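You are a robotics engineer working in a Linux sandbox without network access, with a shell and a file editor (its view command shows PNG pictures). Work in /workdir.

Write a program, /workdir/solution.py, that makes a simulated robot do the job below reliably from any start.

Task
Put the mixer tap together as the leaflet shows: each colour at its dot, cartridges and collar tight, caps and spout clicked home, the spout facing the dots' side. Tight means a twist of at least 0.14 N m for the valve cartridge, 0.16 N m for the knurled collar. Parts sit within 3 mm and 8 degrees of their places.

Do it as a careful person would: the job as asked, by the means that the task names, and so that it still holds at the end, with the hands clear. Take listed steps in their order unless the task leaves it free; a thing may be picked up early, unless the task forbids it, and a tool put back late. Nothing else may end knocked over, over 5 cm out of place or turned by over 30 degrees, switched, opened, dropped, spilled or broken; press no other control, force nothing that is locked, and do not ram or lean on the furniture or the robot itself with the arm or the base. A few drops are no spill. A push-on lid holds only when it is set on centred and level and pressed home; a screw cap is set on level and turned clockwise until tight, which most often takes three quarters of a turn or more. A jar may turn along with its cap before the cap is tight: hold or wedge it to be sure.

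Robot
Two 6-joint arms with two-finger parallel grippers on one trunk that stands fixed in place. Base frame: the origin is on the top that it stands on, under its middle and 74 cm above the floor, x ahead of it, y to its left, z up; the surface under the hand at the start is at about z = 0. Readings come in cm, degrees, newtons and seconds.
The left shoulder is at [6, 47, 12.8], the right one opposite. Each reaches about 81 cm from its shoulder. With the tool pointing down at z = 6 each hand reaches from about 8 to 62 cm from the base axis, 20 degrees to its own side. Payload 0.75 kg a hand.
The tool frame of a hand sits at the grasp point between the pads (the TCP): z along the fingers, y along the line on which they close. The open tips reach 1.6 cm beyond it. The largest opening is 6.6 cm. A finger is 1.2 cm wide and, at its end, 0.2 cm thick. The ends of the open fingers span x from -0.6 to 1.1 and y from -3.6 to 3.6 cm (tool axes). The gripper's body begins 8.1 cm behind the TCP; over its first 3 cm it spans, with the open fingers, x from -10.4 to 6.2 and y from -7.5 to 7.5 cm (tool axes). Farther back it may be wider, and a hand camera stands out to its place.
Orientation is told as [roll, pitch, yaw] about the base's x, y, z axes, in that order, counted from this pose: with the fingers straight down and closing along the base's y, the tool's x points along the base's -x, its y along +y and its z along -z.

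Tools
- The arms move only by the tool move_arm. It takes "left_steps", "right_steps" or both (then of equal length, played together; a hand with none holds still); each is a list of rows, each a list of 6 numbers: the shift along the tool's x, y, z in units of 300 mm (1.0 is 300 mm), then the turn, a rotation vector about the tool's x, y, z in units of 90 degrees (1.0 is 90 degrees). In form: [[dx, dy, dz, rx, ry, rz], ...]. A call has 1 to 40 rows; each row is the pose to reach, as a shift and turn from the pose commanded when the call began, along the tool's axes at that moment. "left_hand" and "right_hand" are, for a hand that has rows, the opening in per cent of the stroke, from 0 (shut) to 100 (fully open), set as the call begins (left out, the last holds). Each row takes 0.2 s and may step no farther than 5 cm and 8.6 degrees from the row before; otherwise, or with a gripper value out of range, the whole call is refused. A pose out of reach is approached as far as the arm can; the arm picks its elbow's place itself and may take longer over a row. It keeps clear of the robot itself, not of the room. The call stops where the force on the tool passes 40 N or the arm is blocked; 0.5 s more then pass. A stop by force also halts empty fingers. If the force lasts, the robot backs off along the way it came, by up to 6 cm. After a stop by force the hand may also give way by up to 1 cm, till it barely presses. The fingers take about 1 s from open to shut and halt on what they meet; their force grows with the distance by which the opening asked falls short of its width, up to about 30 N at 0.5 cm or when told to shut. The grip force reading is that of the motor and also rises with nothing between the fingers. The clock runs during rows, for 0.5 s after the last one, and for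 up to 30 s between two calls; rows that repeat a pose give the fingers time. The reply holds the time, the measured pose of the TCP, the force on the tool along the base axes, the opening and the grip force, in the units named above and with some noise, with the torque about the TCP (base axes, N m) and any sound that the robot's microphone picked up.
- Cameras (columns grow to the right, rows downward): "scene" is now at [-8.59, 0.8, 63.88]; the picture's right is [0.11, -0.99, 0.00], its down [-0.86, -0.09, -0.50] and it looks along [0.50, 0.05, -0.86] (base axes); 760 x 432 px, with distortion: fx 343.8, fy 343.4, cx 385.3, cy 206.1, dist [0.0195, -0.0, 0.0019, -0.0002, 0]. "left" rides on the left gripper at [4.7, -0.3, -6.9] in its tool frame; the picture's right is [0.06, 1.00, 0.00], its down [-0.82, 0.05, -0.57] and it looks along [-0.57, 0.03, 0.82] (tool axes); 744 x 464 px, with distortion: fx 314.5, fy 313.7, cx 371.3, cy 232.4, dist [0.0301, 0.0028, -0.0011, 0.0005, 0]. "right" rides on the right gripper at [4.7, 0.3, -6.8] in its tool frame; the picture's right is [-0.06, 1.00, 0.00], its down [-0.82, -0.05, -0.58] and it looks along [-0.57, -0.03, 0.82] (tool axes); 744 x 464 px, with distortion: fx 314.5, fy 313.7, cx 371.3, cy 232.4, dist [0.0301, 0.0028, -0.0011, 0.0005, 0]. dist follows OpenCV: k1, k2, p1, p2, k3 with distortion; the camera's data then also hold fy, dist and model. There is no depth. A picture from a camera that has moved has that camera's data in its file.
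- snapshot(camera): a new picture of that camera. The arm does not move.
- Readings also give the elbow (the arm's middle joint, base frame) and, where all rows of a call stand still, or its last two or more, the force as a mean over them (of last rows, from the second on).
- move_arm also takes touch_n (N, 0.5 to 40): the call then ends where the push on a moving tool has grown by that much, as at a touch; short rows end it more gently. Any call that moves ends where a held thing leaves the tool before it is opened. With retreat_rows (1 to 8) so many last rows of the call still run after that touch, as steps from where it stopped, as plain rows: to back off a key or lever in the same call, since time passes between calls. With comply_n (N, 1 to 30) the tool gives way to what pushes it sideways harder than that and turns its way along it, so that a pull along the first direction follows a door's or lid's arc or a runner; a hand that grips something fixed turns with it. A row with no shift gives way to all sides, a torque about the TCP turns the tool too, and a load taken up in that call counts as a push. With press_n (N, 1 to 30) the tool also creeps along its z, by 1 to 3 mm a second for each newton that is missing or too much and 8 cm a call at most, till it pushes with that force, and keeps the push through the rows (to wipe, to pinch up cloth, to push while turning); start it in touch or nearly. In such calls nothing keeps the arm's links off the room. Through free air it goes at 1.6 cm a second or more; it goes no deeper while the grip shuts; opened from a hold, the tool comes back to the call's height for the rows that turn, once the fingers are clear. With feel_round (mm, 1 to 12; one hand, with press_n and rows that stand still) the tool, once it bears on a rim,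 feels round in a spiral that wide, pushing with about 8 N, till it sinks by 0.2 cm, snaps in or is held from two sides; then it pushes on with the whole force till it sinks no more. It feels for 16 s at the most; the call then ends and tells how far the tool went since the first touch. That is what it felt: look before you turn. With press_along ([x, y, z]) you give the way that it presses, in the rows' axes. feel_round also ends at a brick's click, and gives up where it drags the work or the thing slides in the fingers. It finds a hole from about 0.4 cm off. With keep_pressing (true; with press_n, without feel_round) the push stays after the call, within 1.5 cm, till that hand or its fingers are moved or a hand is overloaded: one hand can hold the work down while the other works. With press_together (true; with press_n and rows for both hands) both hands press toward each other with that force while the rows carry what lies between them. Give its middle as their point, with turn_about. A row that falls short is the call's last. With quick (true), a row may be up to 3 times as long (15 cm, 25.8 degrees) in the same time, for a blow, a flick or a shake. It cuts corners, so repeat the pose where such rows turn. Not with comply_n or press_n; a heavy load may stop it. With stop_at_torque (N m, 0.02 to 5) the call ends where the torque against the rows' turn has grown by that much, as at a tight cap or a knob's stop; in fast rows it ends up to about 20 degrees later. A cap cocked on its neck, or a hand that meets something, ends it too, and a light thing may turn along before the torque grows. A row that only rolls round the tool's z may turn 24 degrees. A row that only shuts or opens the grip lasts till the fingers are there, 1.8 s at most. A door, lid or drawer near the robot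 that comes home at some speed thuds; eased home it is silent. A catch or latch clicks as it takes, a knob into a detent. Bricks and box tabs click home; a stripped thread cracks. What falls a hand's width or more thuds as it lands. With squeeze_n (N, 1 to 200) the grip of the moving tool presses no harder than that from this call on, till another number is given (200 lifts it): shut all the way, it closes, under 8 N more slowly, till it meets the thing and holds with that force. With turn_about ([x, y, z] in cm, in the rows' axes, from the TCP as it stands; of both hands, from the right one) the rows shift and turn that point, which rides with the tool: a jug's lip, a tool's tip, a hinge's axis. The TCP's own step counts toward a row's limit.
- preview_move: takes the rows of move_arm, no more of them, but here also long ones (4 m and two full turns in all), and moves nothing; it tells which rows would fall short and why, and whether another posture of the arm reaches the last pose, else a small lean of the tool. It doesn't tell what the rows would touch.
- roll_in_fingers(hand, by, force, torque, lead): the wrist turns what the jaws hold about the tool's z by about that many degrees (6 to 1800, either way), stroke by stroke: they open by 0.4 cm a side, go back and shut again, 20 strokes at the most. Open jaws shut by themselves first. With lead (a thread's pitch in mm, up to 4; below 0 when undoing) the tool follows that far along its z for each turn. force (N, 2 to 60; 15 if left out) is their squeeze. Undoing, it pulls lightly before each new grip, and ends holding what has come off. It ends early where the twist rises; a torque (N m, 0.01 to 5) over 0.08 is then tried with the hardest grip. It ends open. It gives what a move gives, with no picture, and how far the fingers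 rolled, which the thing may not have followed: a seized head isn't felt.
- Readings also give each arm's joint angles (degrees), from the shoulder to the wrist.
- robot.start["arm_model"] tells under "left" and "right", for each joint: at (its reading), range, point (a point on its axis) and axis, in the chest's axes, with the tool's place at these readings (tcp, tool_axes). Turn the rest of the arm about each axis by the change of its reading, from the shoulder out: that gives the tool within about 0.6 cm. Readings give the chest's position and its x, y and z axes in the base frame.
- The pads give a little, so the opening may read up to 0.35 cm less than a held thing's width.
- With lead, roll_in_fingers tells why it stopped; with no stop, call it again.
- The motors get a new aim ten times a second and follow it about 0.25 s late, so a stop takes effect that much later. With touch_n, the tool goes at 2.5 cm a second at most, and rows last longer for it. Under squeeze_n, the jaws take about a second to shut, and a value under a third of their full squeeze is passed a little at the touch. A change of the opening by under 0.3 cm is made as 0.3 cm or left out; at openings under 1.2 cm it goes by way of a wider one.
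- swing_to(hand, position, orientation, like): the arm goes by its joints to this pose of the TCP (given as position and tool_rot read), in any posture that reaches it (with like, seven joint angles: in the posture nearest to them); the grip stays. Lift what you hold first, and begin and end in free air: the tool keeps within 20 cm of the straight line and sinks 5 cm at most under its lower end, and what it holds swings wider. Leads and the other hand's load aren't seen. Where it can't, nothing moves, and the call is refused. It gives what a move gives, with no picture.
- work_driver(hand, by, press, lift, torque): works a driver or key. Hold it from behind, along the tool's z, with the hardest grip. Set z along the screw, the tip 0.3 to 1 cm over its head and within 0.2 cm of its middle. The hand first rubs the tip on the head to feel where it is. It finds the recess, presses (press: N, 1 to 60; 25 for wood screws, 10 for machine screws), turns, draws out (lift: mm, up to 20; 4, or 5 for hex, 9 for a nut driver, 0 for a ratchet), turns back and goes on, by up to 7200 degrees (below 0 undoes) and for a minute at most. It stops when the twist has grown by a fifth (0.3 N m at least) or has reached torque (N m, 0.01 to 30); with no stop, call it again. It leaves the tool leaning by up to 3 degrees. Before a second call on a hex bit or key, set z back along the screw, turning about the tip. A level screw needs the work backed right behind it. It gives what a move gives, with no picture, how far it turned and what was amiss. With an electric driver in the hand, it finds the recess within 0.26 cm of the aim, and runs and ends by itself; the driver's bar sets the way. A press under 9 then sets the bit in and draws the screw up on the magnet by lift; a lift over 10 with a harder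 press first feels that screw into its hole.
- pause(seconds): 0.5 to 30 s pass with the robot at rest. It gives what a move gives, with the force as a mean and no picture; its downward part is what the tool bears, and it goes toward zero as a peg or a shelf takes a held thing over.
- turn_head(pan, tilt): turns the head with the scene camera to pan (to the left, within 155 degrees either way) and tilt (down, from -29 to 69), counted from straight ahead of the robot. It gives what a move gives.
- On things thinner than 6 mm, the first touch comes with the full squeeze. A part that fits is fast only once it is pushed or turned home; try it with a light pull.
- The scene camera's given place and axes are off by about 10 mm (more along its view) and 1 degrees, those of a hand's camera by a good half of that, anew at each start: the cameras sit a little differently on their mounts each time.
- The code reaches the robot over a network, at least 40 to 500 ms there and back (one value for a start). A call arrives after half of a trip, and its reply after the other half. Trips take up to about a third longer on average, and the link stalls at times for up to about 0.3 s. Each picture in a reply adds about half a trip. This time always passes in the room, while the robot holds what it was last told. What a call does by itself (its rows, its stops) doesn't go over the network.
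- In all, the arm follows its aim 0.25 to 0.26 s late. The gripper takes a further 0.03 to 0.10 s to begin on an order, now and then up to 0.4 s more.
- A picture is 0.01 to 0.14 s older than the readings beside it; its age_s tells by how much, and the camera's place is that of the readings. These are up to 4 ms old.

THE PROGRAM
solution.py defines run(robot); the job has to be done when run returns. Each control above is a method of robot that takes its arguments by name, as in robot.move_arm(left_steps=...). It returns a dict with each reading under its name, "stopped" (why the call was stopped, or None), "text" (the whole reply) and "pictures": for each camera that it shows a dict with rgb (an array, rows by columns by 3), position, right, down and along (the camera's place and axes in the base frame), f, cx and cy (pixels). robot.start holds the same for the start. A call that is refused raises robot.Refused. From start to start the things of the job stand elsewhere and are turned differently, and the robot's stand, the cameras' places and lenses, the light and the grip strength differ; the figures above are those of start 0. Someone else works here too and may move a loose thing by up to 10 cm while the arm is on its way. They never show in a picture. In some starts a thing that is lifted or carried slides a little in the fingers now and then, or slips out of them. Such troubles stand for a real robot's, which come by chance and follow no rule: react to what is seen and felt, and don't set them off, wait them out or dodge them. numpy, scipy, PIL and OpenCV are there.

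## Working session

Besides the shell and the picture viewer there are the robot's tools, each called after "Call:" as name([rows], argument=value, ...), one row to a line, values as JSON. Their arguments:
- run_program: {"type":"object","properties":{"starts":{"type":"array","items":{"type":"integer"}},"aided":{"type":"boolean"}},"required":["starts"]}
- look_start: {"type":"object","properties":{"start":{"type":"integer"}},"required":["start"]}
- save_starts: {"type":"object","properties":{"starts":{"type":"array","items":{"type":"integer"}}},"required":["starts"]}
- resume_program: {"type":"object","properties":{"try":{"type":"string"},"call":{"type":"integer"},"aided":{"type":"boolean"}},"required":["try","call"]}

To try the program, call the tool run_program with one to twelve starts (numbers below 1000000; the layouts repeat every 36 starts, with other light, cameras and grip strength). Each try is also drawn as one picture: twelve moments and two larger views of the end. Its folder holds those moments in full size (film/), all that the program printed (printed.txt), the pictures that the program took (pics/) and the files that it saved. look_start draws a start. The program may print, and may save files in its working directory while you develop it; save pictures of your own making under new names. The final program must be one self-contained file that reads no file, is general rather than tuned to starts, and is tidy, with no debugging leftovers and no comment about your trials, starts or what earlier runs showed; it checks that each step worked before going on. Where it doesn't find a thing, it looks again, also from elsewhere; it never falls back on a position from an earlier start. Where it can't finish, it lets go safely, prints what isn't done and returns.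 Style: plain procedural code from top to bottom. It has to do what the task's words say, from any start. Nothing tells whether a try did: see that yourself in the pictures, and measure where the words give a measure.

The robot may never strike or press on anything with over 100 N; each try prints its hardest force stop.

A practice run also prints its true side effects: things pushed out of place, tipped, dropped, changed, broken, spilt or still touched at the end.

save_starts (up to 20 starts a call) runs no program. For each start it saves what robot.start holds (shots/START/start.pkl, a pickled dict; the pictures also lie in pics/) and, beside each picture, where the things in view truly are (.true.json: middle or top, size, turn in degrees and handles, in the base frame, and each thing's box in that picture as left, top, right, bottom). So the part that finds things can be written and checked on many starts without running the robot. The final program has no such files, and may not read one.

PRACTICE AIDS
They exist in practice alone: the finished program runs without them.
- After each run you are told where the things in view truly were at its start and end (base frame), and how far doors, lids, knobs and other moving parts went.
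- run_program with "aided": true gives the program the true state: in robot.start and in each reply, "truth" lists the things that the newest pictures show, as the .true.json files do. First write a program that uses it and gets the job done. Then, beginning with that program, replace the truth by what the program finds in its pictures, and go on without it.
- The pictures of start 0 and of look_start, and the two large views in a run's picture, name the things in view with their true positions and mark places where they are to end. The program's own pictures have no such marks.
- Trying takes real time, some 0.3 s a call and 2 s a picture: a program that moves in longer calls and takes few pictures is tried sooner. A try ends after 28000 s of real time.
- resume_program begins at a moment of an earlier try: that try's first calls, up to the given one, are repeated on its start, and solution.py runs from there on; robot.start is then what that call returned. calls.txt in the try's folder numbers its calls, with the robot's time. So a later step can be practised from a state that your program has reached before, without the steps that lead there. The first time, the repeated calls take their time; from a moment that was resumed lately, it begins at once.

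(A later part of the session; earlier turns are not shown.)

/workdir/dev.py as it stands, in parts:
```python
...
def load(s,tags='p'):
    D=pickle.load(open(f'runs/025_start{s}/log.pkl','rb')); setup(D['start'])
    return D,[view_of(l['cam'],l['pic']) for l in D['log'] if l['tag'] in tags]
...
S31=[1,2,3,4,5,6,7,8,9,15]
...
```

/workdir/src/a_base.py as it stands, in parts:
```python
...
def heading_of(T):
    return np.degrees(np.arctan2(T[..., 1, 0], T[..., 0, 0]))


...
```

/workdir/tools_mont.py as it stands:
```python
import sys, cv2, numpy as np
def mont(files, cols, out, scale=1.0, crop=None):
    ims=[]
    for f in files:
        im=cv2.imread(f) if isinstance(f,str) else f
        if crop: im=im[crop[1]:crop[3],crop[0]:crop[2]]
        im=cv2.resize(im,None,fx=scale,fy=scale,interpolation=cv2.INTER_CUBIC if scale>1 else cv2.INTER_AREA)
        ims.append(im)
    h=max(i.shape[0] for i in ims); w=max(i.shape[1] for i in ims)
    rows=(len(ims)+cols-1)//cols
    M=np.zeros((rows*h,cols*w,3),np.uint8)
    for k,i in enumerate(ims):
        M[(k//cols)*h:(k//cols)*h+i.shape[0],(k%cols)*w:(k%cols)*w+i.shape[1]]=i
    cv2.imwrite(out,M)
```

```bash
cd /workdir; cat exp/m8.py | cut -c1-200; echo ----; cat exp/m9.py | cut -c1-200; for r in 020 021 022 023 024; do echo "## $r"; head -c 1500 runs/${r}_start0/printed.txt; done; ls shots shots/0 shots/0/pics | head -50 | tr '\n' ' '; python3 - <<'E'
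import json,glob
f=sorted(glob.glob('shots/0/**/*scene*.true.json',recursive=True))[0]; d=json.load(open(f)); print(type(d), str(d)[:600])
E
```

```text
def roll(robot,h,deg,**kw):
    n=int(abs(deg)/20)+1
    r=robot.move_arm(**{h+'_steps':[[0,0,0,0,0,deg*(k+1)/n/90] for k in range(n)]},**kw); take_readings(h,r)
    ARM[h]['command'][5]+=SIDE[h]*deg
    if r['stopped']: print(odd(r)); ARM[h]['command']=ARM[h]['q'].copy()
    return r
def run(robot):
    init(robot); h='left'
    for a in SIDE: ARM[a]['tips']=ARM[a]['tips']@frame(p=[0,0,-.07])
    at=lambda z,a:tip_frame([34.5,3.04,z],a)@frame(p=[.38,0,0])
    jaw(robot,h,5.4); jmove(robot,h,at(13,-40)); slide(robot,h,at(9,-40)); settle(robot,h,at(9,-40)); slide(robot,h,at(7.2,-40),.3); settle(robot,h,at(7.2,-40))
    for k in range(14):
        r=jaw(robot,h,0,1,squeeze_n=22); w=ARM[h]['width']; t0=r['time_s']
        r=roll(robot,h,100); snap(robot,h,'r'); print(k,w,tips(h)[:3,3],r['left_wrist_torque'],(ARM[h]['command']-ARM[h]['q'])[5].round(2),tru('knurled collar')[0][1:],tru('spout seal'),odd(r),r['time
        big=abs(r['left_wrist_torque'][2])>.3
        jaw(robot,h,5.2,1); roll(robot,h,-100)
        if big: break
    slide(robot,h,at(15,-40),1.5); snap(robot,h,'done'); swing(robot,h,tip_frame([30,30,16],-30)); h='right'
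    T=tip_frame([45,-19.1,9.2],90,-15)
    swing(robot,h,shifted(T,[0,0,10])); jaw(robot,h,3.4); snap(robot,h,'spout'); print(tru('tap spout'))
    slide(robot,h,shifted(T,[0,0,1.5]),1); settle(robot,h,shifted(T,[0,0,1.5])); slide(robot,h,T,.3); settle(robot,h,T); snap(robot,h,'at')
    r=jaw(robot,h,0,1,squeeze_n=200); rep('shut',h,r,T); snap(robot,h,'shut')
    r=slide(robot,h,shifted(T,[0,0,4]),.4,learn=False); rep('up',h,r); snap(robot,h,'up'); print([t for t in ARM['truth'] if 'tap' in t['name']])
    r=slide(robot,h,shifted(T,[0,0,11]),1); G=lambda z:tip_frame([34.5,3.04,9.2+z],0,-15)
    jmove(robot,h,G(11)); snap(robot,h,'over'); print([t for t in ARM['truth'] if 'tap' in t['name']])
    slide(robot,h,G(8.6)); settle(robot,h,G(8.6)); snap(robot,h,'pre'); print(tru('tap spout'))
    for z in np.arange(8.2,2.5,-.3):
        r=follow(robot,h,[joints_for(h,G(z))]*2,learn=False); rep('z%.1f'%z,h,r,G(z)); print(odd(r)) if odd(r) else 0
        if r[h+'_ft_force'][2]>30 or r['stopped']: break
    snap(robot,h,'in'); print([t for t in ARM['truth'] if 'tap' in t['name']])
    r=slide(robot,h,shifted(tips(h),[0,0,.05]),learn=False); print(odd(r)); r=jaw(robot,h,3.4); print(odd(r)); slide(robot,h,G(15),1); snap(robot,h,'done'); print([t for t in ARM['truth'] if 'tap' in 
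    save()
----
def run(robot):
    init(robot); h='left'
    for a in SIDE: ARM[a]['tips']=ARM[a]['tips']@frame(p=[0,0,-.07])
    at=lambda z,a:tip_frame([34.45,3.1,z],a)@frame(p=[.38,0,0])
    jaw(robot,h,5.4); jmove(robot,h,at(13,-40)); slide(robot,h,at(9,-40)); settle(robot,h,at(9,-40))
    for k in range(5):
        slide(robot,h,at(6.9,-40),.3); settle(robot,h,at(6.9,-40))
        r=jaw(robot,h,0,1,squeeze_n=20); w=ARM[h]['width']
        for j in range(4):
            r=roll(robot,h,25); snap(robot,h,'r'); print(k,w,tips(h)[:3,3],r['left_wrist_torque'],(ARM[h]['command']-ARM[h]['q'])[5].round(2),tru('knurled collar')[0][1:],odd(r))
        big=abs(r['left_wrist_torque'][2])>.25
        jaw(robot,h,5.2,1); roll(robot,h,-100)
        if big: break
    slide(robot,h,at(15,-40),1.5); snap(robot,h,'done'); swing(robot,h,tip_frame([32,14,17],-80,-25)); h='right'
    S=frame(turn(2,-90)@turn(1,3),[45,-19.0,0.05]); T=tip_frame(carry(S,np.array([[4.3,0,14.5]]))[0],90,-35)@frame(p=[0,0,.4])
    swing(robot,h,T@frame(p=[0,0,-8])); jaw(robot,h,3.4); snap(robot,h,'spout'); print(sp())
    A=T@frame(p=[0,0,-2]); slide(robot,h,A,1); settle(robot,h,A); slide(robot,h,T,.3); settle(robot,h,T); snap(robot,h,'at')
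    r=jaw(robot,h,0,1,squeeze_n=200); rep('shut',h,r,T); snap(robot,h,'shut'); print(sp()); X=np.linalg.inv(tips(h))@S
    r=slide(robot,h,shifted(T,[0,0,4]),.4,learn=False); rep('up',h,r); snap(robot,h,'up'); print(sp())
    G=lambda z:frame(turn(2,-120),[34.5,3.04,z])@np.linalg.inv(X)
    r=slide(robot,h,shifted(T,[0,0,10]),1); jmove(robot,h,frame(turn(2,-120),[39,-6,10])@np.linalg.inv(X))
    jmove(robot,h,G(10)); snap(robot,h,'over'); print(sp())
    slide(robot,h,G(8.5)); settle(robot,h,G(8.5)); snap(robot,h,'pre'); snap(robot,'left','pre'); snap(robot,'scene','pre'); print(sp(),X.tolist(),ARM[h]['q'])
    save()
## 020
0 4.22 [34.27  3.4   6.87] [-0.01, -0.12, 0.11] -0.97 ([34.5, 3.0, 7.1], 98.0, 0) []
0 4.22 [34.39  3.45  6.86] [0.02, -0.04, 0.3] -2.28 ([34.5, 3.0, 7.1], 76.0, 0) []
0 4.22 [34.79  4.02  6.86] [0.24, -0.02, 0.4] -2.45 ([34.5, 3.0, 7.1], 75.0, 0) []
0 4.22 [35.03  3.72  6.82] [0.2, 0.16, 0.15] -1.38 ([34.5, 3.0, 7.1], 75.0, 0) []
1 4.3 [34.25  3.44  7.  ] [0.01, -0.05, 0.4] -2.86 ([34.5, 3.0, 7.1], 75.0, 0) []
1 4.3 [34.39  3.79  6.99] [0.26, 0.02, 0.13] -1.35 ([34.5, 3.0, 7.1], 75.0, 0) []
1 4.3 [34.8   4.03  6.95] [-0.05, -0.12, 0.29] -1.98 ([34.5, 3.0, 7.1], 75.0, 0) []
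1 4.3 [35.83  4.44  6.91] [0.22, 0.26, -0.02] -0.3 ([34.5, 3.0, 7.1], 75.0, 0) []
2 4.3 [34.29  3.31  6.92] [0.02, -0.01, 0.42] -3.1 ([34.5, 3.0, 7.1], 75.0, 0) []
2 4.3 [34.39  3.77  6.91] [0.17, 0.24, 0.04] -0.76 ([34.5, 3.0, 7.1], 75.0, 0) []
2 4.3 [34.79  4.01  6.92] [0.24, 0.04, 0.31] -2.3 ([34.5, 3.0, 7.1], 75.0, 0) []
2 4.3 [35.1   3.81  6.91] [0.21, 0.11, 0.16] -1.16 ([34.5, 3.0, 7.1], 75.0, 0) []
3 4.3 [34.23  3.43  6.97] [0.18, 0.13, 0.33] -3.04 ([34.5, 3.0, 7.1], 75.0, 0) []
3 4.3 [34.39  3.94  7.02] [0.06, -0.1, 0.17] -1.39 ([34.5, 3.0, 7.1], 75.0, 0) []
3 4.3 [34.79  4.06  7.04] [0.2, 0.12, 0.23] -1.86 ([34.5, 3.0, 7.1], 75.0, 0) []
3 4.3 [35.94  4.51  7.05] [0.27, 0.16, -0.03] 0.05 ([34.5, 3.0, 7.1], 75.0, 0) []
4 4.28 [34.08  3.72  6.73] [0.23, 0.18, 0.28] -2.15 ([34.5, 3.0, 7.1], 75.0, 0) []
4 4.28 [34.36  4.19  6.75] [0.26, 0.21, 0.43] -3.14 ([34.5, 3.0, 7.1], 75.0, 0) []
4 4.28 [34.87  4.## 021
[([32.5, -0.7, 16.4], -30.0, 1, [8.5, 24.2]), ([60.1, 1.6, 13.3], -96.0, 0, [0.0, 26.5])]
z8.2 [32.41 -0.64 22.55] err [ 0.01 -0.01  0.21] rot [0.11 0.07 0.01] w 1.75 F [0.2, -0.4, -0.3] [-0.13, 0.12, 0.01] grip 30.2 
[([32.6, -0.6, 16.4], -30.0, 1, [8.6, 24.3]), ([60.1, 1.6, 13.3], -96.0, 0, [0.0, 26.5])] []
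z7.9 [32.44 -0.52 22.48] err [0.03 0.1  0.44] rot [ 0.37 -0.08  0.01] w 1.75 F [0.2, 1.6, 1.4] [-0.15, 0.07, 0.0] grip 30.0 
[([32.6, -0.5, 16.3], -30.0, 1, [8.5, 24.2]), ([60.1, 1.6, 13.3], -96.0, 0, [0.0, 26.5])] []
z7.6 [32.45 -0.56 22.04] err [0.04 0.06 0.3 ] rot [0.19 0.02 0.01] w 1.75 F [1.2, 1.4, 0.9] [-0.12, 0.1, 0.01] grip 30.1 
[([32.6, -0.5, 15.9], -30.0, 1, [8.0, 23.8]), ([60.1, 1.6, 13.3], -96.0, 0, [0.0, 26.5])] []
z7.3 [32.4  -0.55 21.84] err [-0.01  0.07  0.4 ] rot [ 0.28 -0.03  0.01] w 1.75 F [0.5, 1.5, 2.0] [-0.2, 0.13, 0.01] grip 30.3 
[([32.6, -0.5, 15.7], -30.0, 1, [7.8, 23.6]), ([60.1, 1.6, 13.3], -96.0, 0, [0.0, 26.5])] []
z7.0 [32.41 -0.38 21.78] err [0.01 0.24 0.64] rot [ 0.63 -0.22  0.11] w 1.75 F [0.9, 2.3, 6.9] [-0.2, 0.14, 0.03] grip 30.1 
[([32.5, -0.4, 15.7], -30.0, 1, [7.8, 23.5]), ([60.1, 1.6, 13.3], -96.0, 0, [0.0, 26.5])] []
z6.7 [32.42 -0.31 21.77] err [0.01 0.31 0.93] rot [ 1.11 -0.38  0.07] w 1.75 F [0.8, 2.2, 8.0] [-0.07, 0.19, 0.06] grip 29.9 
[([32.5, -0.3, 15.6], -30.0, 1, [7.7, 23.5]), ([60.1, 1.6, 13.3], -96.0, 0, [0.0, 26.5])] []
z6.4 [32.37 -0.33 21.72] err [-0.04  0.29  1.18] rot [ 1.42 -0.46 -0.08] w 1.75 F [0.3, 2.8, 9.9] ## 022
[-0.1, 0.2] ([32.5, -0.4, 16.6], -30.0, 1, [8.7, 24.4])
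z8.0 [32.33 -0.4  22.22] err [0.02 0.02 0.08] rot [-0.02  0.04 -0.14] w 1.75 F [0.6, 0.9, 1.1] [-0.14, 0.08, 0.01] grip 30.0 
([32.5, -0.4, 16.1], -30.0, 1, [8.2, 23.9]) []
z7.5 [32.34 -0.36 21.85] err [0.04 0.06 0.21] rot [ 0.33 -0.15 -0.14] w 1.75 F [3.1, 6.5, 2.7] [-0.17, 0.09, 0.0] grip 29.5 
([32.5, -0.3, 15.7], -30.0, 1, [7.8, 23.6]) []
z7.0 [32.42 -0.22 21.83] err [0.12 0.2  0.69] rot [ 1.02 -0.34 -0.03] w 1.75 F [-0.6, 2.4, 9.9] [-0.16, 0.16, 0.0] grip 29.6 
([32.5, -0.3, 15.7], -30.0, 1, [7.8, 23.6]) []
[-0.15, 0] ([32.4, -0.7, 16.5], -30.0, 2, [8.6, 24.5])
z8.0 [32.23 -0.62 22.29] err [-0.02  0.    0.15] rot [-0.06 -0.23 -0.  ] w 1.75 F [0.4, 1.0, 0.0] [-0.14, 0.03, 0.0] grip 29.8 
([32.3, -0.8, 16.2], -30.0, 2, [8.2, 24.1]) []
z7.5 [32.31 -0.52 22.  ] err [0.05 0.1  0.36] rot [ 0.3  -0.42  0.  ] w 1.75 F [1.1, 1.7, 6.1] [-0.23, 0.07, -0.04] grip 30.5 
([32.4, -0.7, 15.9], -30.0, 2, [7.9, 23.9]) []
z7.0 [32.39 -0.36 22.04] err [0.13 0.26 0.9 ] rot [ 1.  -0.8  0.1] w 1.75 F [0.0, 3.3, 9.5] [-0.21, -0.09, -0.04] grip 29.9 
([32.5, -0.6, 15.9], -30.0, 3, [7.9, 23.9]) []
[0, 0.3] ([32.4, -0.6, 16.4], -30.0, 3, [8.3, 24.5])
z8.0 [32.4  -0.31 22.22] err [-0.    0.01  0.08] rot [-0.02 -0.15  0.05] w 1.75 F [3.9, 7.5, 0.5] [-0.14, 0.06, 0.05] grip 29.8 
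([32.4, -0.6, 16.1], -30.0, 3, [8.0, 24.2]) []
z7.5 [32.43 -0.17 22.09] err [0.02 0.15 0.45] rot [ 0.54  0.02 -0.28] w 1.75 F [-1.4, -1.4, 3.1] [0.07, 0.0, -0.02] grip ## 023
[0, 0] [ 0.01 -0.    8.46] [32.6, -0.6, 16.5] 1 -> [-0.02  0.09  7.78] ([32.6, -0.6, 15.8], -30.0, 1, [7.9, 23.6]) [0.3, 2.0, 0.4]
[-0.15, 0] [-0.05  0.13  8.61] [32.5, -0.5, 16.6] 1 -> [-0.29  0.05  7.37] ([32.3, -0.5, 15.4], -30.0, 1, [7.5, 23.2]) [-0.9, -2.2, -2.0]
[-0.3, 0] [-0.34 -0.03  8.41] [32.3, -0.6, 16.4] 1 -> [-0.28  0.08  7.68] ([32.3, -0.5, 15.7], -30.0, 2, [7.8, 23.6]) [3.4, 7.2, 0.5]
[-0.15, 0.15] [-0.15  0.19  8.61] [32.4, -0.4, 16.6] 1 -> [-0.19  0.18  7.6 ] ([32.4, -0.4, 15.6], -30.0, 1, [7.7, 23.5]) [-0.7, 0.7, 2.0]
[-0.15, -0.15] [-0.12 -0.22  8.52] [32.4, -0.8, 16.5] 1 -> [-0.25 -0.12  7.61] ([32.4, -0.7, 15.6], -30.0, 1, [7.7, 23.5]) [1.1, 1.1, 0.2]
[0, -0.15] [ 0.06 -0.1   8.53] [32.6, -0.7, 16.5] 1 -> [0.27 0.05 7.79] ([32.7, -0.6, 15.8], -30.0, 2, [7.9, 23.7]) [-0.5, -1.2, 4.3]
[0, 0.15] [0.04 0.18 8.51] [32.6, -0.4, 16.5] 1 -> [-0.18  0.19  7.56] ([32.4, -0.4, 15.6], -30.0, 1, [7.7, 23.4]) [3.1, 6.7, 1.2]
[0.15, 0] [-0.08 -0.    8.22] [32.5, -0.6, 16.2] 1 -> [0.09 0.23 7.72] ([32.6, -0.5, 15.7], -30.0, 1, [7.8, 23.5]) [4.1, 7.7, 1.3]
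[-0.3, 0.15] [-0.25  0.09  8.48] [32.3, -0.6, 16.5] 2 -> [-0.21  0.24  7.48] ([32.3, -0.5, 15.5], -30.0, 1, [7.6, 23.3]) [-0.3, -0.4, -0.5]
[-0.3, -0.15] [-0.23 -0.1   8.57] [32.3, -0.7, 16.5] 1 -> [-0.47 -0.1   7.13] ([32.2, -0.6, 15.2], -30.0, 1, [7.2, 23.1]) [0.9, 2.8, 1.7]
[0, 0] [-0.02 -0.03  8.47] [32.7, -0.5, 16.5] 2 -> [0.01 0.07 7.7 ] ([32.7, -0.5, 15.7], -30.0, 2, [7.7, 23.7]) [3.9, 6.2, 3.1]
## 024
[-0.04  0.01  6.01] ([32.4, -0.6, 14.0], -30.0, 1, [6.1, 21.9]) [-0.2, 0.4, 0.9]
-135 [-0.03  0.14  6.14] ([31.5, 0.1, 14.1], -45.0, 1, [6.3, 22.0]) [-3.6, -5.4, -4.5] [ 65.76  13.63  80.15 -12.43  56.61  23.56]
-150 [-0.01  0.25  6.13] ([30.9, 0.9, 14.1], -60.0, 1, [6.3, 22.0]) [-1.7, -7.7, -4.2] [ 70.18  17.66  74.28 -21.63  64.01  44.2 ]
5.2 [-0.05  0.24  5.68] ([30.9, 0.9, 13.7], -60.0, 1, [5.8, 21.5]) [0.4, 1.0, 0.7] []
4.8 [0.04 0.28 5.28] ([30.9, 1.0, 13.3], -59.0, 1, [5.4, 21.2]) [0.6, 3.0, 6.2] []
4.3999999999999995 [0.04 0.47 5.28] ([30.9, 1.0, 13.3], -59.0, 2, [5.3, 21.2]) [-0.5, 2.1, 9.6] []
3.999999999999999 [0.06 0.67 5.29] ([30.8, 1.1, 13.2], -60.0, 2, [5.3, 21.2]) [-1.0, 3.7, 11.8] []
3.5999999999999988 [-0.09  0.8   5.24] ([30.8, 1.1, 13.2], -60.0, 3, [5.2, 21.2]) [-2.6, -2.4, 10.2] []
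3.1999999999999984 [-0.1   1.13  5.23] ([30.7, 1.2, 13.2], -60.0, 4, [5.1, 21.2]) [-3.3, -0.8, 11.9] []
2.799999999999998 [0.55 0.68 5.23] ([31.0, 1.0, 13.2], -60.0, 0, [5.4, 21.1]) [-4.9, -8.2, 14.4] ['heard: snap']
[0.21 0.09 5.07] ([31.0, 1.0, 13.2], -60.0, 0, [5.4, 21.1]) [1.7, -3.0, -10.6] []
-165 [0.18 0.1  5.83] ([30.5, 1.9, 14.0], -74.0, 1, [6.1, 21.8]) [-1.8, -8.7, -4.7] [0.11, 0.05, 0.04] [ 73.27  24.3   64.54 -27.4   74.69  60.62] ['heard: pop']
-180 [0.16 0.16 5.85] ([30.4, 3.0, 14.0], -89.0, 0, [6.2, 21.8]) [-1.2, -11.1, -5.0] [0.04, 0.06, 0.07] [ 75.21  34.07  48.25 -30.46  88.62  71.97] []
[0.2  0.21 6.9 ] ([30.3, 3.0, 15.1], -89.0, 0, [7.2, 22.9]) [-1.9, -10.2, shots: 0 1 10 11 12 13 14 15 16 17 18 19 2 3 4 5 6 7 8 9  shots/0: pics start.pkl  shots/0/pics: 000_left.json 000_left.png 000_left.true.json 000_right.json 000_right.png 000_right.true.json 000_scene.json 000_scene.png 000_scene.true.json <class 'dict'> {'time_s': 0.0, 'things': [{'name': 'seat seal', 'centre': [18.2, 21.3, 0.4], 'size': [1.8, 1.8, 0.8], 'yaw': 157.0, 'tilt': 0, 'foot_top_z': [0.0, 0.8], 'box': [294, 237, 304, 247]}, {'name': 'base ring', 'centre': [32.9, 22.3, 0.4], 'size': [4.6, 4.6, 0.8], 'yaw': 90.0, 'tilt': 0, 'foot_top_z': [0.0, 0.8], 'box': [299, 173, 320, 191]}, {'name': 'valve shroud', 'centre': [44.1, -3.7, 1.7], 'size': [4.0, 4.0, 3.4], 'yaw': -103.0, 'tilt': 0, 'foot_top_z': [0.0, 3.4], 'box': [420, 138, 438, 160]}, {'name': 'cross handle', 'centre': [23.8, 29.4, 0.8], 'size': [5.7, 5.7, 1.6], 'yaw': 92.0, 'tilt':
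```

```bash
cd /workdir; python3 - <<'E'
import json,glob
for s in range(20):
    T={}
    for f in glob.glob(f'shots/{s}/pics/*.true.json'):
        for t in json.load(open(f))['things']: T[t['name']]=t
    print(s,[(n,t.get('centre'),t.get('yaw'),t.get('tilt')) for n,t in T.items() if n in('tap spout',) or 'body' in n or 'stand' in n or 'leaf' in n])
E
cat src/d_find.py | sed -n '60,190p'
```

```text
0 []
1 []
2 []
3 []
4 []
5 []
6 []
7 []
8 []
9 []
10 []
11 []
12 []
13 []
14 []
15 []
16 []
17 []
18 []
19 []
    if name in ('handle', 'spout'):
        pose, score = fit(core, frame(p=spot), near, sliding(reach), 0.2, rounds=1)
        spot, reach = pose[:3, 3], 0.2
        if score < 0.15:
            return pose, 0
    pose = max((fit(shape, shifted(rest, spot), near, sliding(reach), 0.2, rounds=1) for rest in rests), key=lambda f: f[1])[0]
    return fit(shape, pose, near, sliding(0.3, 6 * (len(rests) > 1)), 0.12)


def middle_of(name, pose):
    return carry(pose, np.mean([s['T'][:3, 3] + s['T'][:3, 2] * s['height'] / 2 for s in SHAPES[name]], 0)[None])[0]


def sight_landmarks(views, things, reach):
    """Sightings of the things' middles, each measured in one view alone, and their heights."""
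    sightings, heights = [], {}
    for thing in things:
        name, pose, landmark, rows = thing['name'], thing['pose'], -1 - len(heights), []
        for view in best_views(views, pose[:3, 3], 10):
            own, score = fit(SHAPES[name], pose, [view], sliding(reach), 0.15)
            seen = (middle_of(name, own) - view['T'][:3, 3]) @ view['T'][:3, :3]
            if score > 0.4:
                rows.append([view['number'], landmark, *(seen[:2] / seen[2])])
        if len(rows) >= 2:
            sightings, heights[landmark] = sightings + rows, middle_of(name, pose)[2]
    return np.array(sightings).reshape(-1, 4), heights


def find_leaflet(points):
    """The leaflet's frame (x along its foot from its middle, y up its face) and half its width, from the features on it."""
    points = points[points[:, 2] > 1]
    trios = points[np.random.default_rng(0).integers(len(points), size=(400, 3))]
    normals = np.cross(trios[:, 1] - trios[:, 0], trios[:, 2] - trios[:, 0])
    flat = np.abs(((points - trios[:, :1]) * normals[:, None]).sum(2)) < 0.4 * length(normals)[:, None]
    points = points[flat[flat.sum(1).argmax()]]
    normal = np.linalg.svd(points - points.mean(0))[2][2]
    normal *= np.sign(normal[2])
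    foot = np.cross(UP, normal) / length(normal[:2])
    slope = np.cross(normal, foot)
    ends = np.percentile((points - points.mean(0)) @ foot, [1.5, 98.5])
    origin = points.mean(0) + foot * ends.mean() - slope * points[:, 2].mean() / slope[2]
    WORLD['leaflet'] = frame(np.c_[foot, slope, normal], origin), np.ptp(ends) / 2 + 3.5


def within(T, low, high):
    """The cells of the table within a rectangle that lies along the x axis of T."""
    offset = (TABLE - T[:3, 3]) @ turn(2, heading_of(T))[:, :2]
    return ((offset > low) & (offset < high)).all(-1)


def open_table():
    """The cells of the table where loose things can lie."""
    T, half = WORLD['leaflet']
    cells = ~within(T, [2 - half, 0], [half - 2, 40]) & (length(TABLE) > 6)
    for hand in SIDE:
        offset = (TABLE - shoulder(hand))[..., :2]
        cells &= (length(offset) > 11.5) & ((offset[..., 0] > 0) | (offset[..., 1] * SIDE[hand] > 8))
    for name, corners in (('tap', BOARD), ('rack', RACK)):
        if name in WORLD:
            cells &= ~within(WORLD[name], *corners[:, :2])
    return cells


def find_tap(views):
    """The tap's frame, with the dots toward -x, and the side of each colour."""
    brass = blurred(plan_view(views, TABLE + 5.5 * UP)[..., LABEL['brass']] * open_table(), 1.2)
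    tap, score = max((recognise('bosses', spot, views, 1.6) for spot in peaks(brass, 7, 4)), key=lambda f: f[1])
    for pose in tap @ yawed([0, 180]):
        dots = carry(pose, np.array([[[-4 + dx, y, 2.4] for dx in (-0.4, 0, 0.4)] for y in (-BOSS_SPACING, BOSS_SPACING)]))
        shares = plan_view(views, dots).mean(1)[:, [LABEL['red'], LABEL['blue']]]
        red = int(shares[1, 0] + shares[0, 1] > shares[0, 0] + shares[1, 1])
        if score > 0.15 and min(shares[red, 0], shares[1 - red, 1]) > 0.15:
            WORLD.update(tap=pose, bosses={'red': (2 * red - 1) * BOSS_SPACING, 'blue': (1 - 2 * red) * BOSS_SPACING, 'middle': 0})
    DEBUG['tap'] = score, shares  # DEBUG


def find_rack(views):
    """The frame of the low rack: where edges best make up all four sides of its outline."""
    edges = plan_view(views, TABLE + RACK[1, 2] * UP)[..., 0]
    edges, half, tries = (edges - blurred(edges, 1)) * open_table(), RACK[1, :2], []
    for yaw in range(-90, 90, 3):
        offset = CELL * np.stack(np.meshgrid(*[np.arange(-28, 29)] * 2, indexing='ij'), -1) @ turn(2, yaw)[:2, :2]
        sides = [(np.abs(offset[..., k] - way * half[k]) < 0.35) & (np.abs(offset[..., 1 - k]) < half[1 - k])
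                 for k in (0, 1) for way in (-1, 1)]
        sides = np.array([cv2.filter2D(edges, -1, side / side.sum()) for side in sides])
        score = sides.min(0) + sides.mean(0)
        tries.append((score.max(), frame(turn(2, yaw), TABLE.reshape(-1, 3)[score.argmax()])))
    DEBUG['rack'] = max(t[0] for t in tries)  # DEBUG
    WORLD['rack'] = max(tries, key=lambda t: t[0])[1]


def footprint(name, pose, margin):
    """The cells of the table under and round a thing."""
    cells = np.zeros(TABLE.shape[:2], bool)
    for s in moved(SHAPES[name], pose):
        for point in carry(s['T'], np.linspace(0, s['height'], 3)[:, None] * UP):
            cells |= length((TABLE - point)[..., :2]) < s['radii'][0] + margin
    return cells


def find_things(views, names, known=(), area=True, count=10):
    """Search the table for things of these names, apart from the known ones. Returns those that were found."""
    cells, found, plans, tries = open_table() & area, list(known), {}, []
    for thing in known:
        cells &= ~footprint(thing['name'], thing['pose'], 0.3)
    for name in dict.fromkeys(names):
        level = 3.2 if name == 'shroud' else 1.1
        if level not in plans:
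            plans[level] = plan_view(views, TABLE + level * UP)
        tries += [(*recognise(name, spot, views, 1.8), name) for spot in likely_spots(name, plans[level], cells, count)]
    DEBUG['tries'] = tries  # DEBUG
    for pose, score, name in sorted(tries, key=lambda t: -t[1] / TYPICAL_LIKENESS[t[2]]):
        wanted = sum(thing['name'] == name for thing in found[len(known):]) < names.count(name)
        apart = all(length((middle_of(name, pose) - middle_of(thing['name'], thing['pose']))[:2]) > 2.2 for thing in found)
        if wanted and apart and score > 0.45 * TYPICAL_LIKENESS[name]:
            found.append({'name': name, 'pose': pose})
    return found[len(known):]


def calibrate(views):
    """Work out both arms' errors from the survey: by the fingers, by features, and by parts of known height."""
    for hand in SIDE:
        sight_fingers(hand, [view for view in views if view['hand'] == hand])
    for number, view in enumerate(views):
        view['number'] = number
    features = match_features(views)
    find_leaflet(adjust(views, features, {}))
    for reach in (2, 0.6):
        marks = find_things(views, ['strainer', 'spout seal', 'red cap', 'blue cap'] + ['seat seal', 'base ring'] * 2, count=4)
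        sightings, heights = sight_landmarks(views, marks, reach)
        find_leaflet(adjust(views, np.r_[features, sightings], heights))
```

```bash
cd /workdir; sed -n '1,59p' src/d_find.py; cat t4.py; cat t13.py; ls tmp | tr '\n' ' '; python3 - <<'E'
import json,glob
d=json.load(open('shots/0/pics/000_scene.true.json')); print(d.keys(), [t['name'] for t in d['things']])
E
```

```text
# ---------------------------------------------------------------- finding the things on the table

CELL = 0.3
TABLE = np.stack(np.meshgrid(np.arange(-6, 70, CELL), np.arange(-56, 70, CELL), [0.0], indexing='ij'), -1)[:, :, 0]
BOARD = np.array([[-5.1, -12, 0], [4.2, 12, 2.4]])
RACK = np.array([[-2, -7.5, 0], [2, 7.5, 1.3]])
TYPICAL_LIKENESS = {'strainer': 0.7, 'spout seal': 0.65, 'red cartridge': 0.35, 'blue cartridge': 0.35, 'red cap': 0.6,
                    'blue cap': 0.6, 'base ring': 0.5, 'seat seal': 0.65, 'collar': 0.58, 'handle': 0.42, 'shroud': 0.53,
                    'bush': 0.65, 'spout': 0.4}
WORLD = {}


def blurred(image, cm):
    return cv2.GaussianBlur(image, (0, 0), cm / CELL)


def peaks(evidence, count, apart):
    """The places on the table with the most evidence."""
    evidence, least, spots = evidence.copy(), 0.02 * evidence.max(), []
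    while len(spots) < count and evidence.max() > least:
        spots.append(TABLE.reshape(-1, 3)[evidence.argmax()])
        evidence[length(TABLE - spots[-1]) < apart] = 0
    return spots


def patches(image, size):
    return np.maximum(blurred(image, size) - blurred(image, size + 2), 0)


def likely_spots(name, plan, cells, count):
    """Where the plan view has a patch of edges and of the colours that suit a thing, or, for chrome, of crisp edges."""
    shape = SHAPES['stand' if name == 'spout' else name]
    size, labels = 0.8 * max(s['radii'][0] for s in shape), {LABEL.get(s['colour'], 0) for s in shape} | {0}
    evidence = np.prod([patches(plan[..., label], size) for label in labels], 0)
    if len(labels) > 1:
        return peaks(evidence * cells, count, 2)
    crisp = patches(np.abs(plan[..., 0] - blurred(plan[..., 0], 0.5)), 1.2)
    return peaks(evidence * cells, 2 * count, 2) + peaks(crisp * cells, count, 2)


def yawed(angles):
    return frame(turn(2, np.array(angles, float)))


def resting_poses(name):
    """The ways in which a thing may be lying about, with its middle over the origin."""
    if 'cartridge' in name:
        return np.r_[yawed(range(0, 360, 15)) @ frame(turn(1, 90), [-2.9, 0, 1.35]), yawed([0])]
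    if name == 'spout':
        return yawed(range(0, 360, 10)) @ frame(turn(1, 3), [-0.07, 0, 0])
    return yawed({'handle': range(0, 90, 10), 'bosses': range(-90, 90, 6)}.get(name, [0]))


def recognise(name, spot, views, reach=1.0):
    """The likeliest pose of a thing near a spot, and its likeness."""
    shape, near, rests = SHAPES[name], best_views(views, spot, 4), resting_poses(name)
    core = [s for s in shape if length(s['T'][:2, 3]) + length(s['T'][:2, 2]) < 0.01]
from dev import *
def describe(T): return '%.0f/%.0f' % (np.degrees(np.arctan2(-T[0, 1], T[1, 1])), np.degrees(np.arctan2(T[2, 0], -T[2, 2])))
for s in S31[int(sys.argv[1])::2]:
    W=pickle.load(open(f'tmp/w{s}.pkl','rb')); WORLD.clear(); WORLD.update(W['world']); ARM.clear(); ARM.update(W['arm']); WORLD['things']=W['things']; furnish()
    WORLD['seats']={}
    for h in SIDE:
        ARM[h]['q']=aloft(h,*PARKED)
        for b,y in WORLD['bosses'].items():
            seat=WORLD['tap']@frame(p=[0,y,0])
            if np.isfinite(strain(h,tip_frame(seat[:3,3]+11.5*UP,SIDE[h]*45))): WORLD['seats'][h,b]=seat
    out=[]; t0=time.time(); tight=[]
    for name,boss in LEAFLET:
        loose=[t for t in WORLD['things'] if t['name']==name and not t.get('fitted')]
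        th=max(loose,key=lambda t:(t['pose']-WORLD['tap'])[1,3]*WORLD['bosses'][boss]); o=name[:2]+name[-3:]+':'
        for k in range(5):
            m=plan(th,boss)
            if m is None: o+='NONE%s'%th['pose'][:2,3].round(); th['fitted']=True; break
            h,g=m['hand'],m['grip']; T=th['pose']@m['turn']@g['T']; o+=h[0]+describe(T).split('/')[1]+('(%.0f)'%m['cost'] if m['cost']>(4 if m['place'] is None else 10) else '')
            if name=='spout': o+=' h%d z%.0f'%(g['heading'],g['T'][2,3])
            q=joints_for(h,backed(T,HOVER)); c,t=route(h,q,g['opening'],obstacles(),np.zeros((0,3))); tight.append(t)
            ARM[h]['q']=joints_for(h,shifted(T,(LIFT+(name=='spout'))*UP)); P=PARTS[name]
            goal=shifted(m['place'],LIFT*UP) if m['place'] is not None else shifted(WORLD['seats'].get((h,boss),WORLD['tap'])@yawed(m['angle']),(P['rims'][0]+ENTRY)*UP)
            q=joints_for(h,goal@g['T']); c,t=route(h,q,g['width'],obstacles(th),carry(np.linalg.inv(g['T']),skin(SHAPES[name],.8))); tight.append(t); ARM[h]['q']=q
            if max(tight[-2:])>.2: o+='!%.1f,%.1f'%tuple(tight[-2:])
            if m['place'] is None: th['pose']=shifted(WORLD['seats'].get((h,boss),WORLD['tap'])@yawed(m['angle']),P['home']*UP); th['fitted']=True; break
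            th['pose']=m['place']
        if name=='spout' and m:
            for k in range(5):
                a=wrap(heading_of(WORLD['tap'])+180-heading_of(th['pose'])); m=plan_swivel(th,a); o+=' %s%.0f/%.0f(%.0f)'%(m['hand'][0],m['angle'],a,m['cost']); th['pose']=th['pose']@yawed(m['angle'])
                if m['angle']==a: break
        if '(' in o or '!' in o or 'NONE' in o or 'dge' in o or name=='spout': out.append(o)
    print(s,'%.0fs'%(time.time()-t0),' '.join(out),flush=True)
from dev import *
def state(f):
    S=pickle.load(open(f,'rb')); ARM.clear(); ARM.update(S['arm']); WORLD.clear(); WORLD.update(S['world'])
def why(th):
    room=obstacles(th); n=th['name']; print(n,th['pose'][:3,3],'axis',th['pose'][:3,2],'bounds',np.round(WORLD['bounds']),'leaflet',WORLD['leaflet'][0][:3,3],'%.0f %.0f'%(heading_of(WORLD['leaflet'][0]),WORLD['leaflet'][1]))
    for h in SIDE:
        B=[]
        for g in grips(n):
            F=th['pose']@symmetries(n)@g['T']; st=np.array([F,backed(F,2),backed(F,HOVER),shifted(F,LIFT*UP)]); s=strain(h,st); ok=np.isfinite(s).all(0)
            if ok.any():
                gp=gaps(h,joints_for(h,st[:,ok]),g['opening'],room); k=gp.min(0).argmax(); B.append((gp.min(0)[k],np.degrees(np.arctan2(F[ok][k][2,0],-F[ok][k][2,2])),heading_of(F[ok][k]@frame(DOWN)),gp[:,k],g['width']))
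        for b in sorted(B,key=lambda b:-b[0])[:3]: print('  ',h,'pitch %.0f head %.0f'%b[1:3],b[3],b[4])
if __name__=='__main__':
    state('runs/037_start1/state9.pkl'); why([t for t in WORLD['things'] if t['name']=='handle' and not t.get('fitted')][0])
    state('runs/037_start2/state2.pkl'); why([t for t in WORLD['things'] if t['name']=='red cartridge'][0])
a.txt c0.pkl c10.pkl c13.pkl c16.pkl fing.pkl k1.pkl k15.pkl k2.pkl k3.pkl k4.pkl k5.pkl k6.pkl k7.pkl k8.pkl k9.pkl l1.pkl l15.pkl l2.pkl l3.pkl l4.pkl l5.pkl l6.pkl l7.pkl l8.pkl l9.pkl m.png m2.png m3.png mem.txt o0.txt o1.txt w1.pkl w15.pkl w2.pkl w3.pkl w4.pkl w5.pkl w6.pkl w7.pkl w8.pkl w9.pkl dict_keys(['time_s', 'things']) ['seat seal', 'base ring', 'valve shroud', 'cross handle', 'seat seal', 'base ring', 'valve shroud', 'cross handle', 'flow strainer', 'spout bush', 'spout seal', 'valve cartridge', 'index cap', 'valve cartridge', 'index cap', 'knurled collar']
```

```bash
cd /workdir; cat dev.py; python3 - <<'E'
from dev import *
for s in S31:
    W=pickle.load(open(f'tmp/w{s}.pkl','rb')); w=W['world']; sp=[t for t in W['things'] if t['name']=='spout'][0]
    print(s,w['tap'][:2,3],'%.0f'%heading_of(w['tap']),w['bosses']['red'],'spout',sp['pose'][:2,3],'%.0f'%heading_of(sp['pose']),'leaflet',w['leaflet'][0][:2,3],'%.0f %.0f'%(heading_of(w['leaflet'][0]),w['leaflet'][1]),w['leaflet'][0][2,1].round(2),'rack',w['rack'][:2,3],'%.0f'%heading_of(w['rack']))
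for r in ['025_start10','025_start13','025_start16']:
    print(r, glob.glob(f'runs/{r}/*'))
E
```

```text
import pickle,sys,time,glob
for f in sorted(glob.glob('/workdir/src/[a-y]_*.py')): exec(compile(open(f).read(),f,'exec'))
from tools_mont import mont
np.set_printoptions(precision=2,suppress=True,linewidth=220)
DEBUG={}
def setup(start):
    for h in SIDE:
        T=read_tool(h,start); M=np.linalg.inv(T)@stated_pose(start['pictures'][h])
        ARM[h]={'base':np.eye(4),'offset':np.zeros(6),'tips':frame(p=[.38,0,1.6]),'stated mount':M,'mount':M,'width':6.6}
def load(s,tags='p'):
    D=pickle.load(open(f'runs/025_start{s}/log.pkl','rb')); setup(D['start'])
    return D,[view_of(l['cam'],l['pic']) for l in D['log'] if l['tag'] in tags]
NAMES=['seat seal','base ring','shroud','handle']*2+['strainer','bush','spout seal','red cartridge','red cap','blue cartridge','blue cap','collar']
def true_pose(n,t):
    c=np.array(t['centre'])
    if 'cart' in n and t['tilt']>45: return frame(turn(2,t['yaw'])@turn(1,90),np.r_[c[:2],1.35]-2.9*turn(2,t['yaw'])[:,0])
    return frame(turn(2,t['yaw']),[c[0],c[1],0])
def draw(view,shape,pose,others=(),size=None,zoom=200,col=(0,255,0),txt=''):
    e,sk,_=outline(moved(shape,pose),view['T'][:3,3],.15,others); px=project(view,e[:,0]); c=(px.min(0)+px.max(0))/2; h=size or np.ptp(px,axis=0).max()*.62+3; k=zoom/2/h
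    im=cv2.warpAffine(view['rgb'][:,:,::-1],np.array([[k,0,zoom/2-k*c[0]],[0,k,zoom/2-k*c[1]]]),(zoom,zoom),flags=cv2.INTER_CUBIC)
    for p in (px-c)*k+zoom/2: cv2.circle(im,(int(p[0]*16),int(p[1]*16)),10,col,-1,cv2.LINE_AA,4)
    cv2.putText(im,txt,(2,12),0,.4,(0,255,255)); return im
def seeing(views,p,n=6):
    V=[v for v in views if sample(prepare(v)['clear'],project(v,p+np.array([[1.5,0,0],[-1.5,0,0],[0,1.5,0],[0,-1.5,0]]))).all()]
    return sorted(V,key=lambda v:length(v['T'][:3,3]-p)**2/(v['T'][2,3]-p[2]))[:n]
XY=[[1,0,0,0,0,0],[0,1,0,0,0,0]]
def note(*a): print(*a)
def load31(s):
    D=pickle.load(open(f'runs/031_start{s}/survey.pkl','rb')); ARM.clear(); ARM.update(D['arm'])
    for v in D['views']: v['rgb']=cv2.imdecode(v['rgb'],1); v['hand']=v['camera']
    return D['views'],D['truth']
S31=[1,2,3,4,5,6,7,8,9,15]
def pack(V): return [dict({k:x for k,x in v.items() if k not in('edges','colours','clear')},rgb=cv2.imencode('.png',v['rgb'])[1]) for v in V]
def unpack(V): return [dict(v,rgb=cv2.imdecode(v['rgb'],1)) for v in V]
def loadk(s,tag='k'):
    D=pickle.load(open(f'tmp/{tag}{s}.pkl','rb')); ARM.clear(); ARM.update(D['arm']); D['views']=unpack(D['views']); return D

def armstate(): return {h:{k:x for k,x in ARM[h].items() if k!='finger misfit'} for h in ARM}
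def refingers(V):
    for h in SIDE:
        keep=dict(ARM[h]); sight_fingers(h,[v for v in V if v['hand']==h and v['width']>6.4][:13]); keep['finger misfit']=ARM[h]['finger misfit']; ARM[h]=keep
1 [29.04 -1.8 ] 0 7.5 spout [ 39.64 -24.02] -90 leaflet [45.19 -0.86] -86 21 0.87 rack [39.6 24.7] -3
2 [34.1   3.02] 0 7.5 spout [ 44.58 -19.32] -90 leaflet [52.95  3.91] -90 22 0.87 rack [44.7 29.5] 0
3 [35.02  3.32] 0 7.5 spout [ 45.72 -18.96] -90 leaflet [52.02 -4.87] -86 23 0.87 rack [45.3 29.8] -3
4 [29.58 17.52] -1 7.5 spout [39.68 -4.92] -90 leaflet [47.88 16.66] -92 23 0.87 rack [40.2 40.6] -3
5 [33.88 13.  ] 0 7.5 spout [44.46 -9.1 ] -90 leaflet [52.72 13.46] -90 23 0.87 rack [44.1 39.4] -3
6 [35.02  2.32] -0 7.5 spout [ 45.38 -20.02] -92 leaflet [51.96  0.55] -89 23 0.87 rack [45.6 28.6] -3
7 [29.02 -2.04] 0 7.5 spout [ 39.58 -24.38] -90 leaflet [47.88 -1.11] -90 22 0.86 rack [39.3 24.4] -3
8 [34.46  3.12] -0 7.5 spout [ 44.98 -19.22] -91 leaflet [53.35  3.55] -90 23 0.87 rack [45.  29.5] -3
9 [34.87  2.58] -0 7.5 spout [ 45.16 -19.86] -90 leaflet [51.54  2.54] -86 23 0.87 rack [45.3 28.9] -3
15 [34.34  2.86] 0 7.5 spout [ 44.84 -19.38] -90 leaflet [53.17  3.37] -90 23 0.87 rack [44.7 29.2] -3
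025_start10 ['runs/025_start10/film', 'runs/025_start10/calls.txt', 'runs/025_start10/solution.py', 'runs/025_start10/printed.txt', 'runs/025_start10/pics', 'runs/025_start10/log.pkl', 'runs/025_start10/film.png']
025_start13 ['runs/025_start13/film', 'runs/025_start13/calls.txt', 'runs/025_start13/solution.py', 'runs/025_start13/printed.txt', 'runs/025_start13/pics', 'runs/025_start13/log.pkl', 'runs/025_start13/film.png']
025_start16 ['runs/025_start16/film', 'runs/025_start16/calls.txt', 'runs/025_start16/solution.py', 'runs/025_start16/printed.txt', 'runs/025_start16/pics', 'runs/025_start16/log.pkl', 'runs/025_start16/film.png']
```

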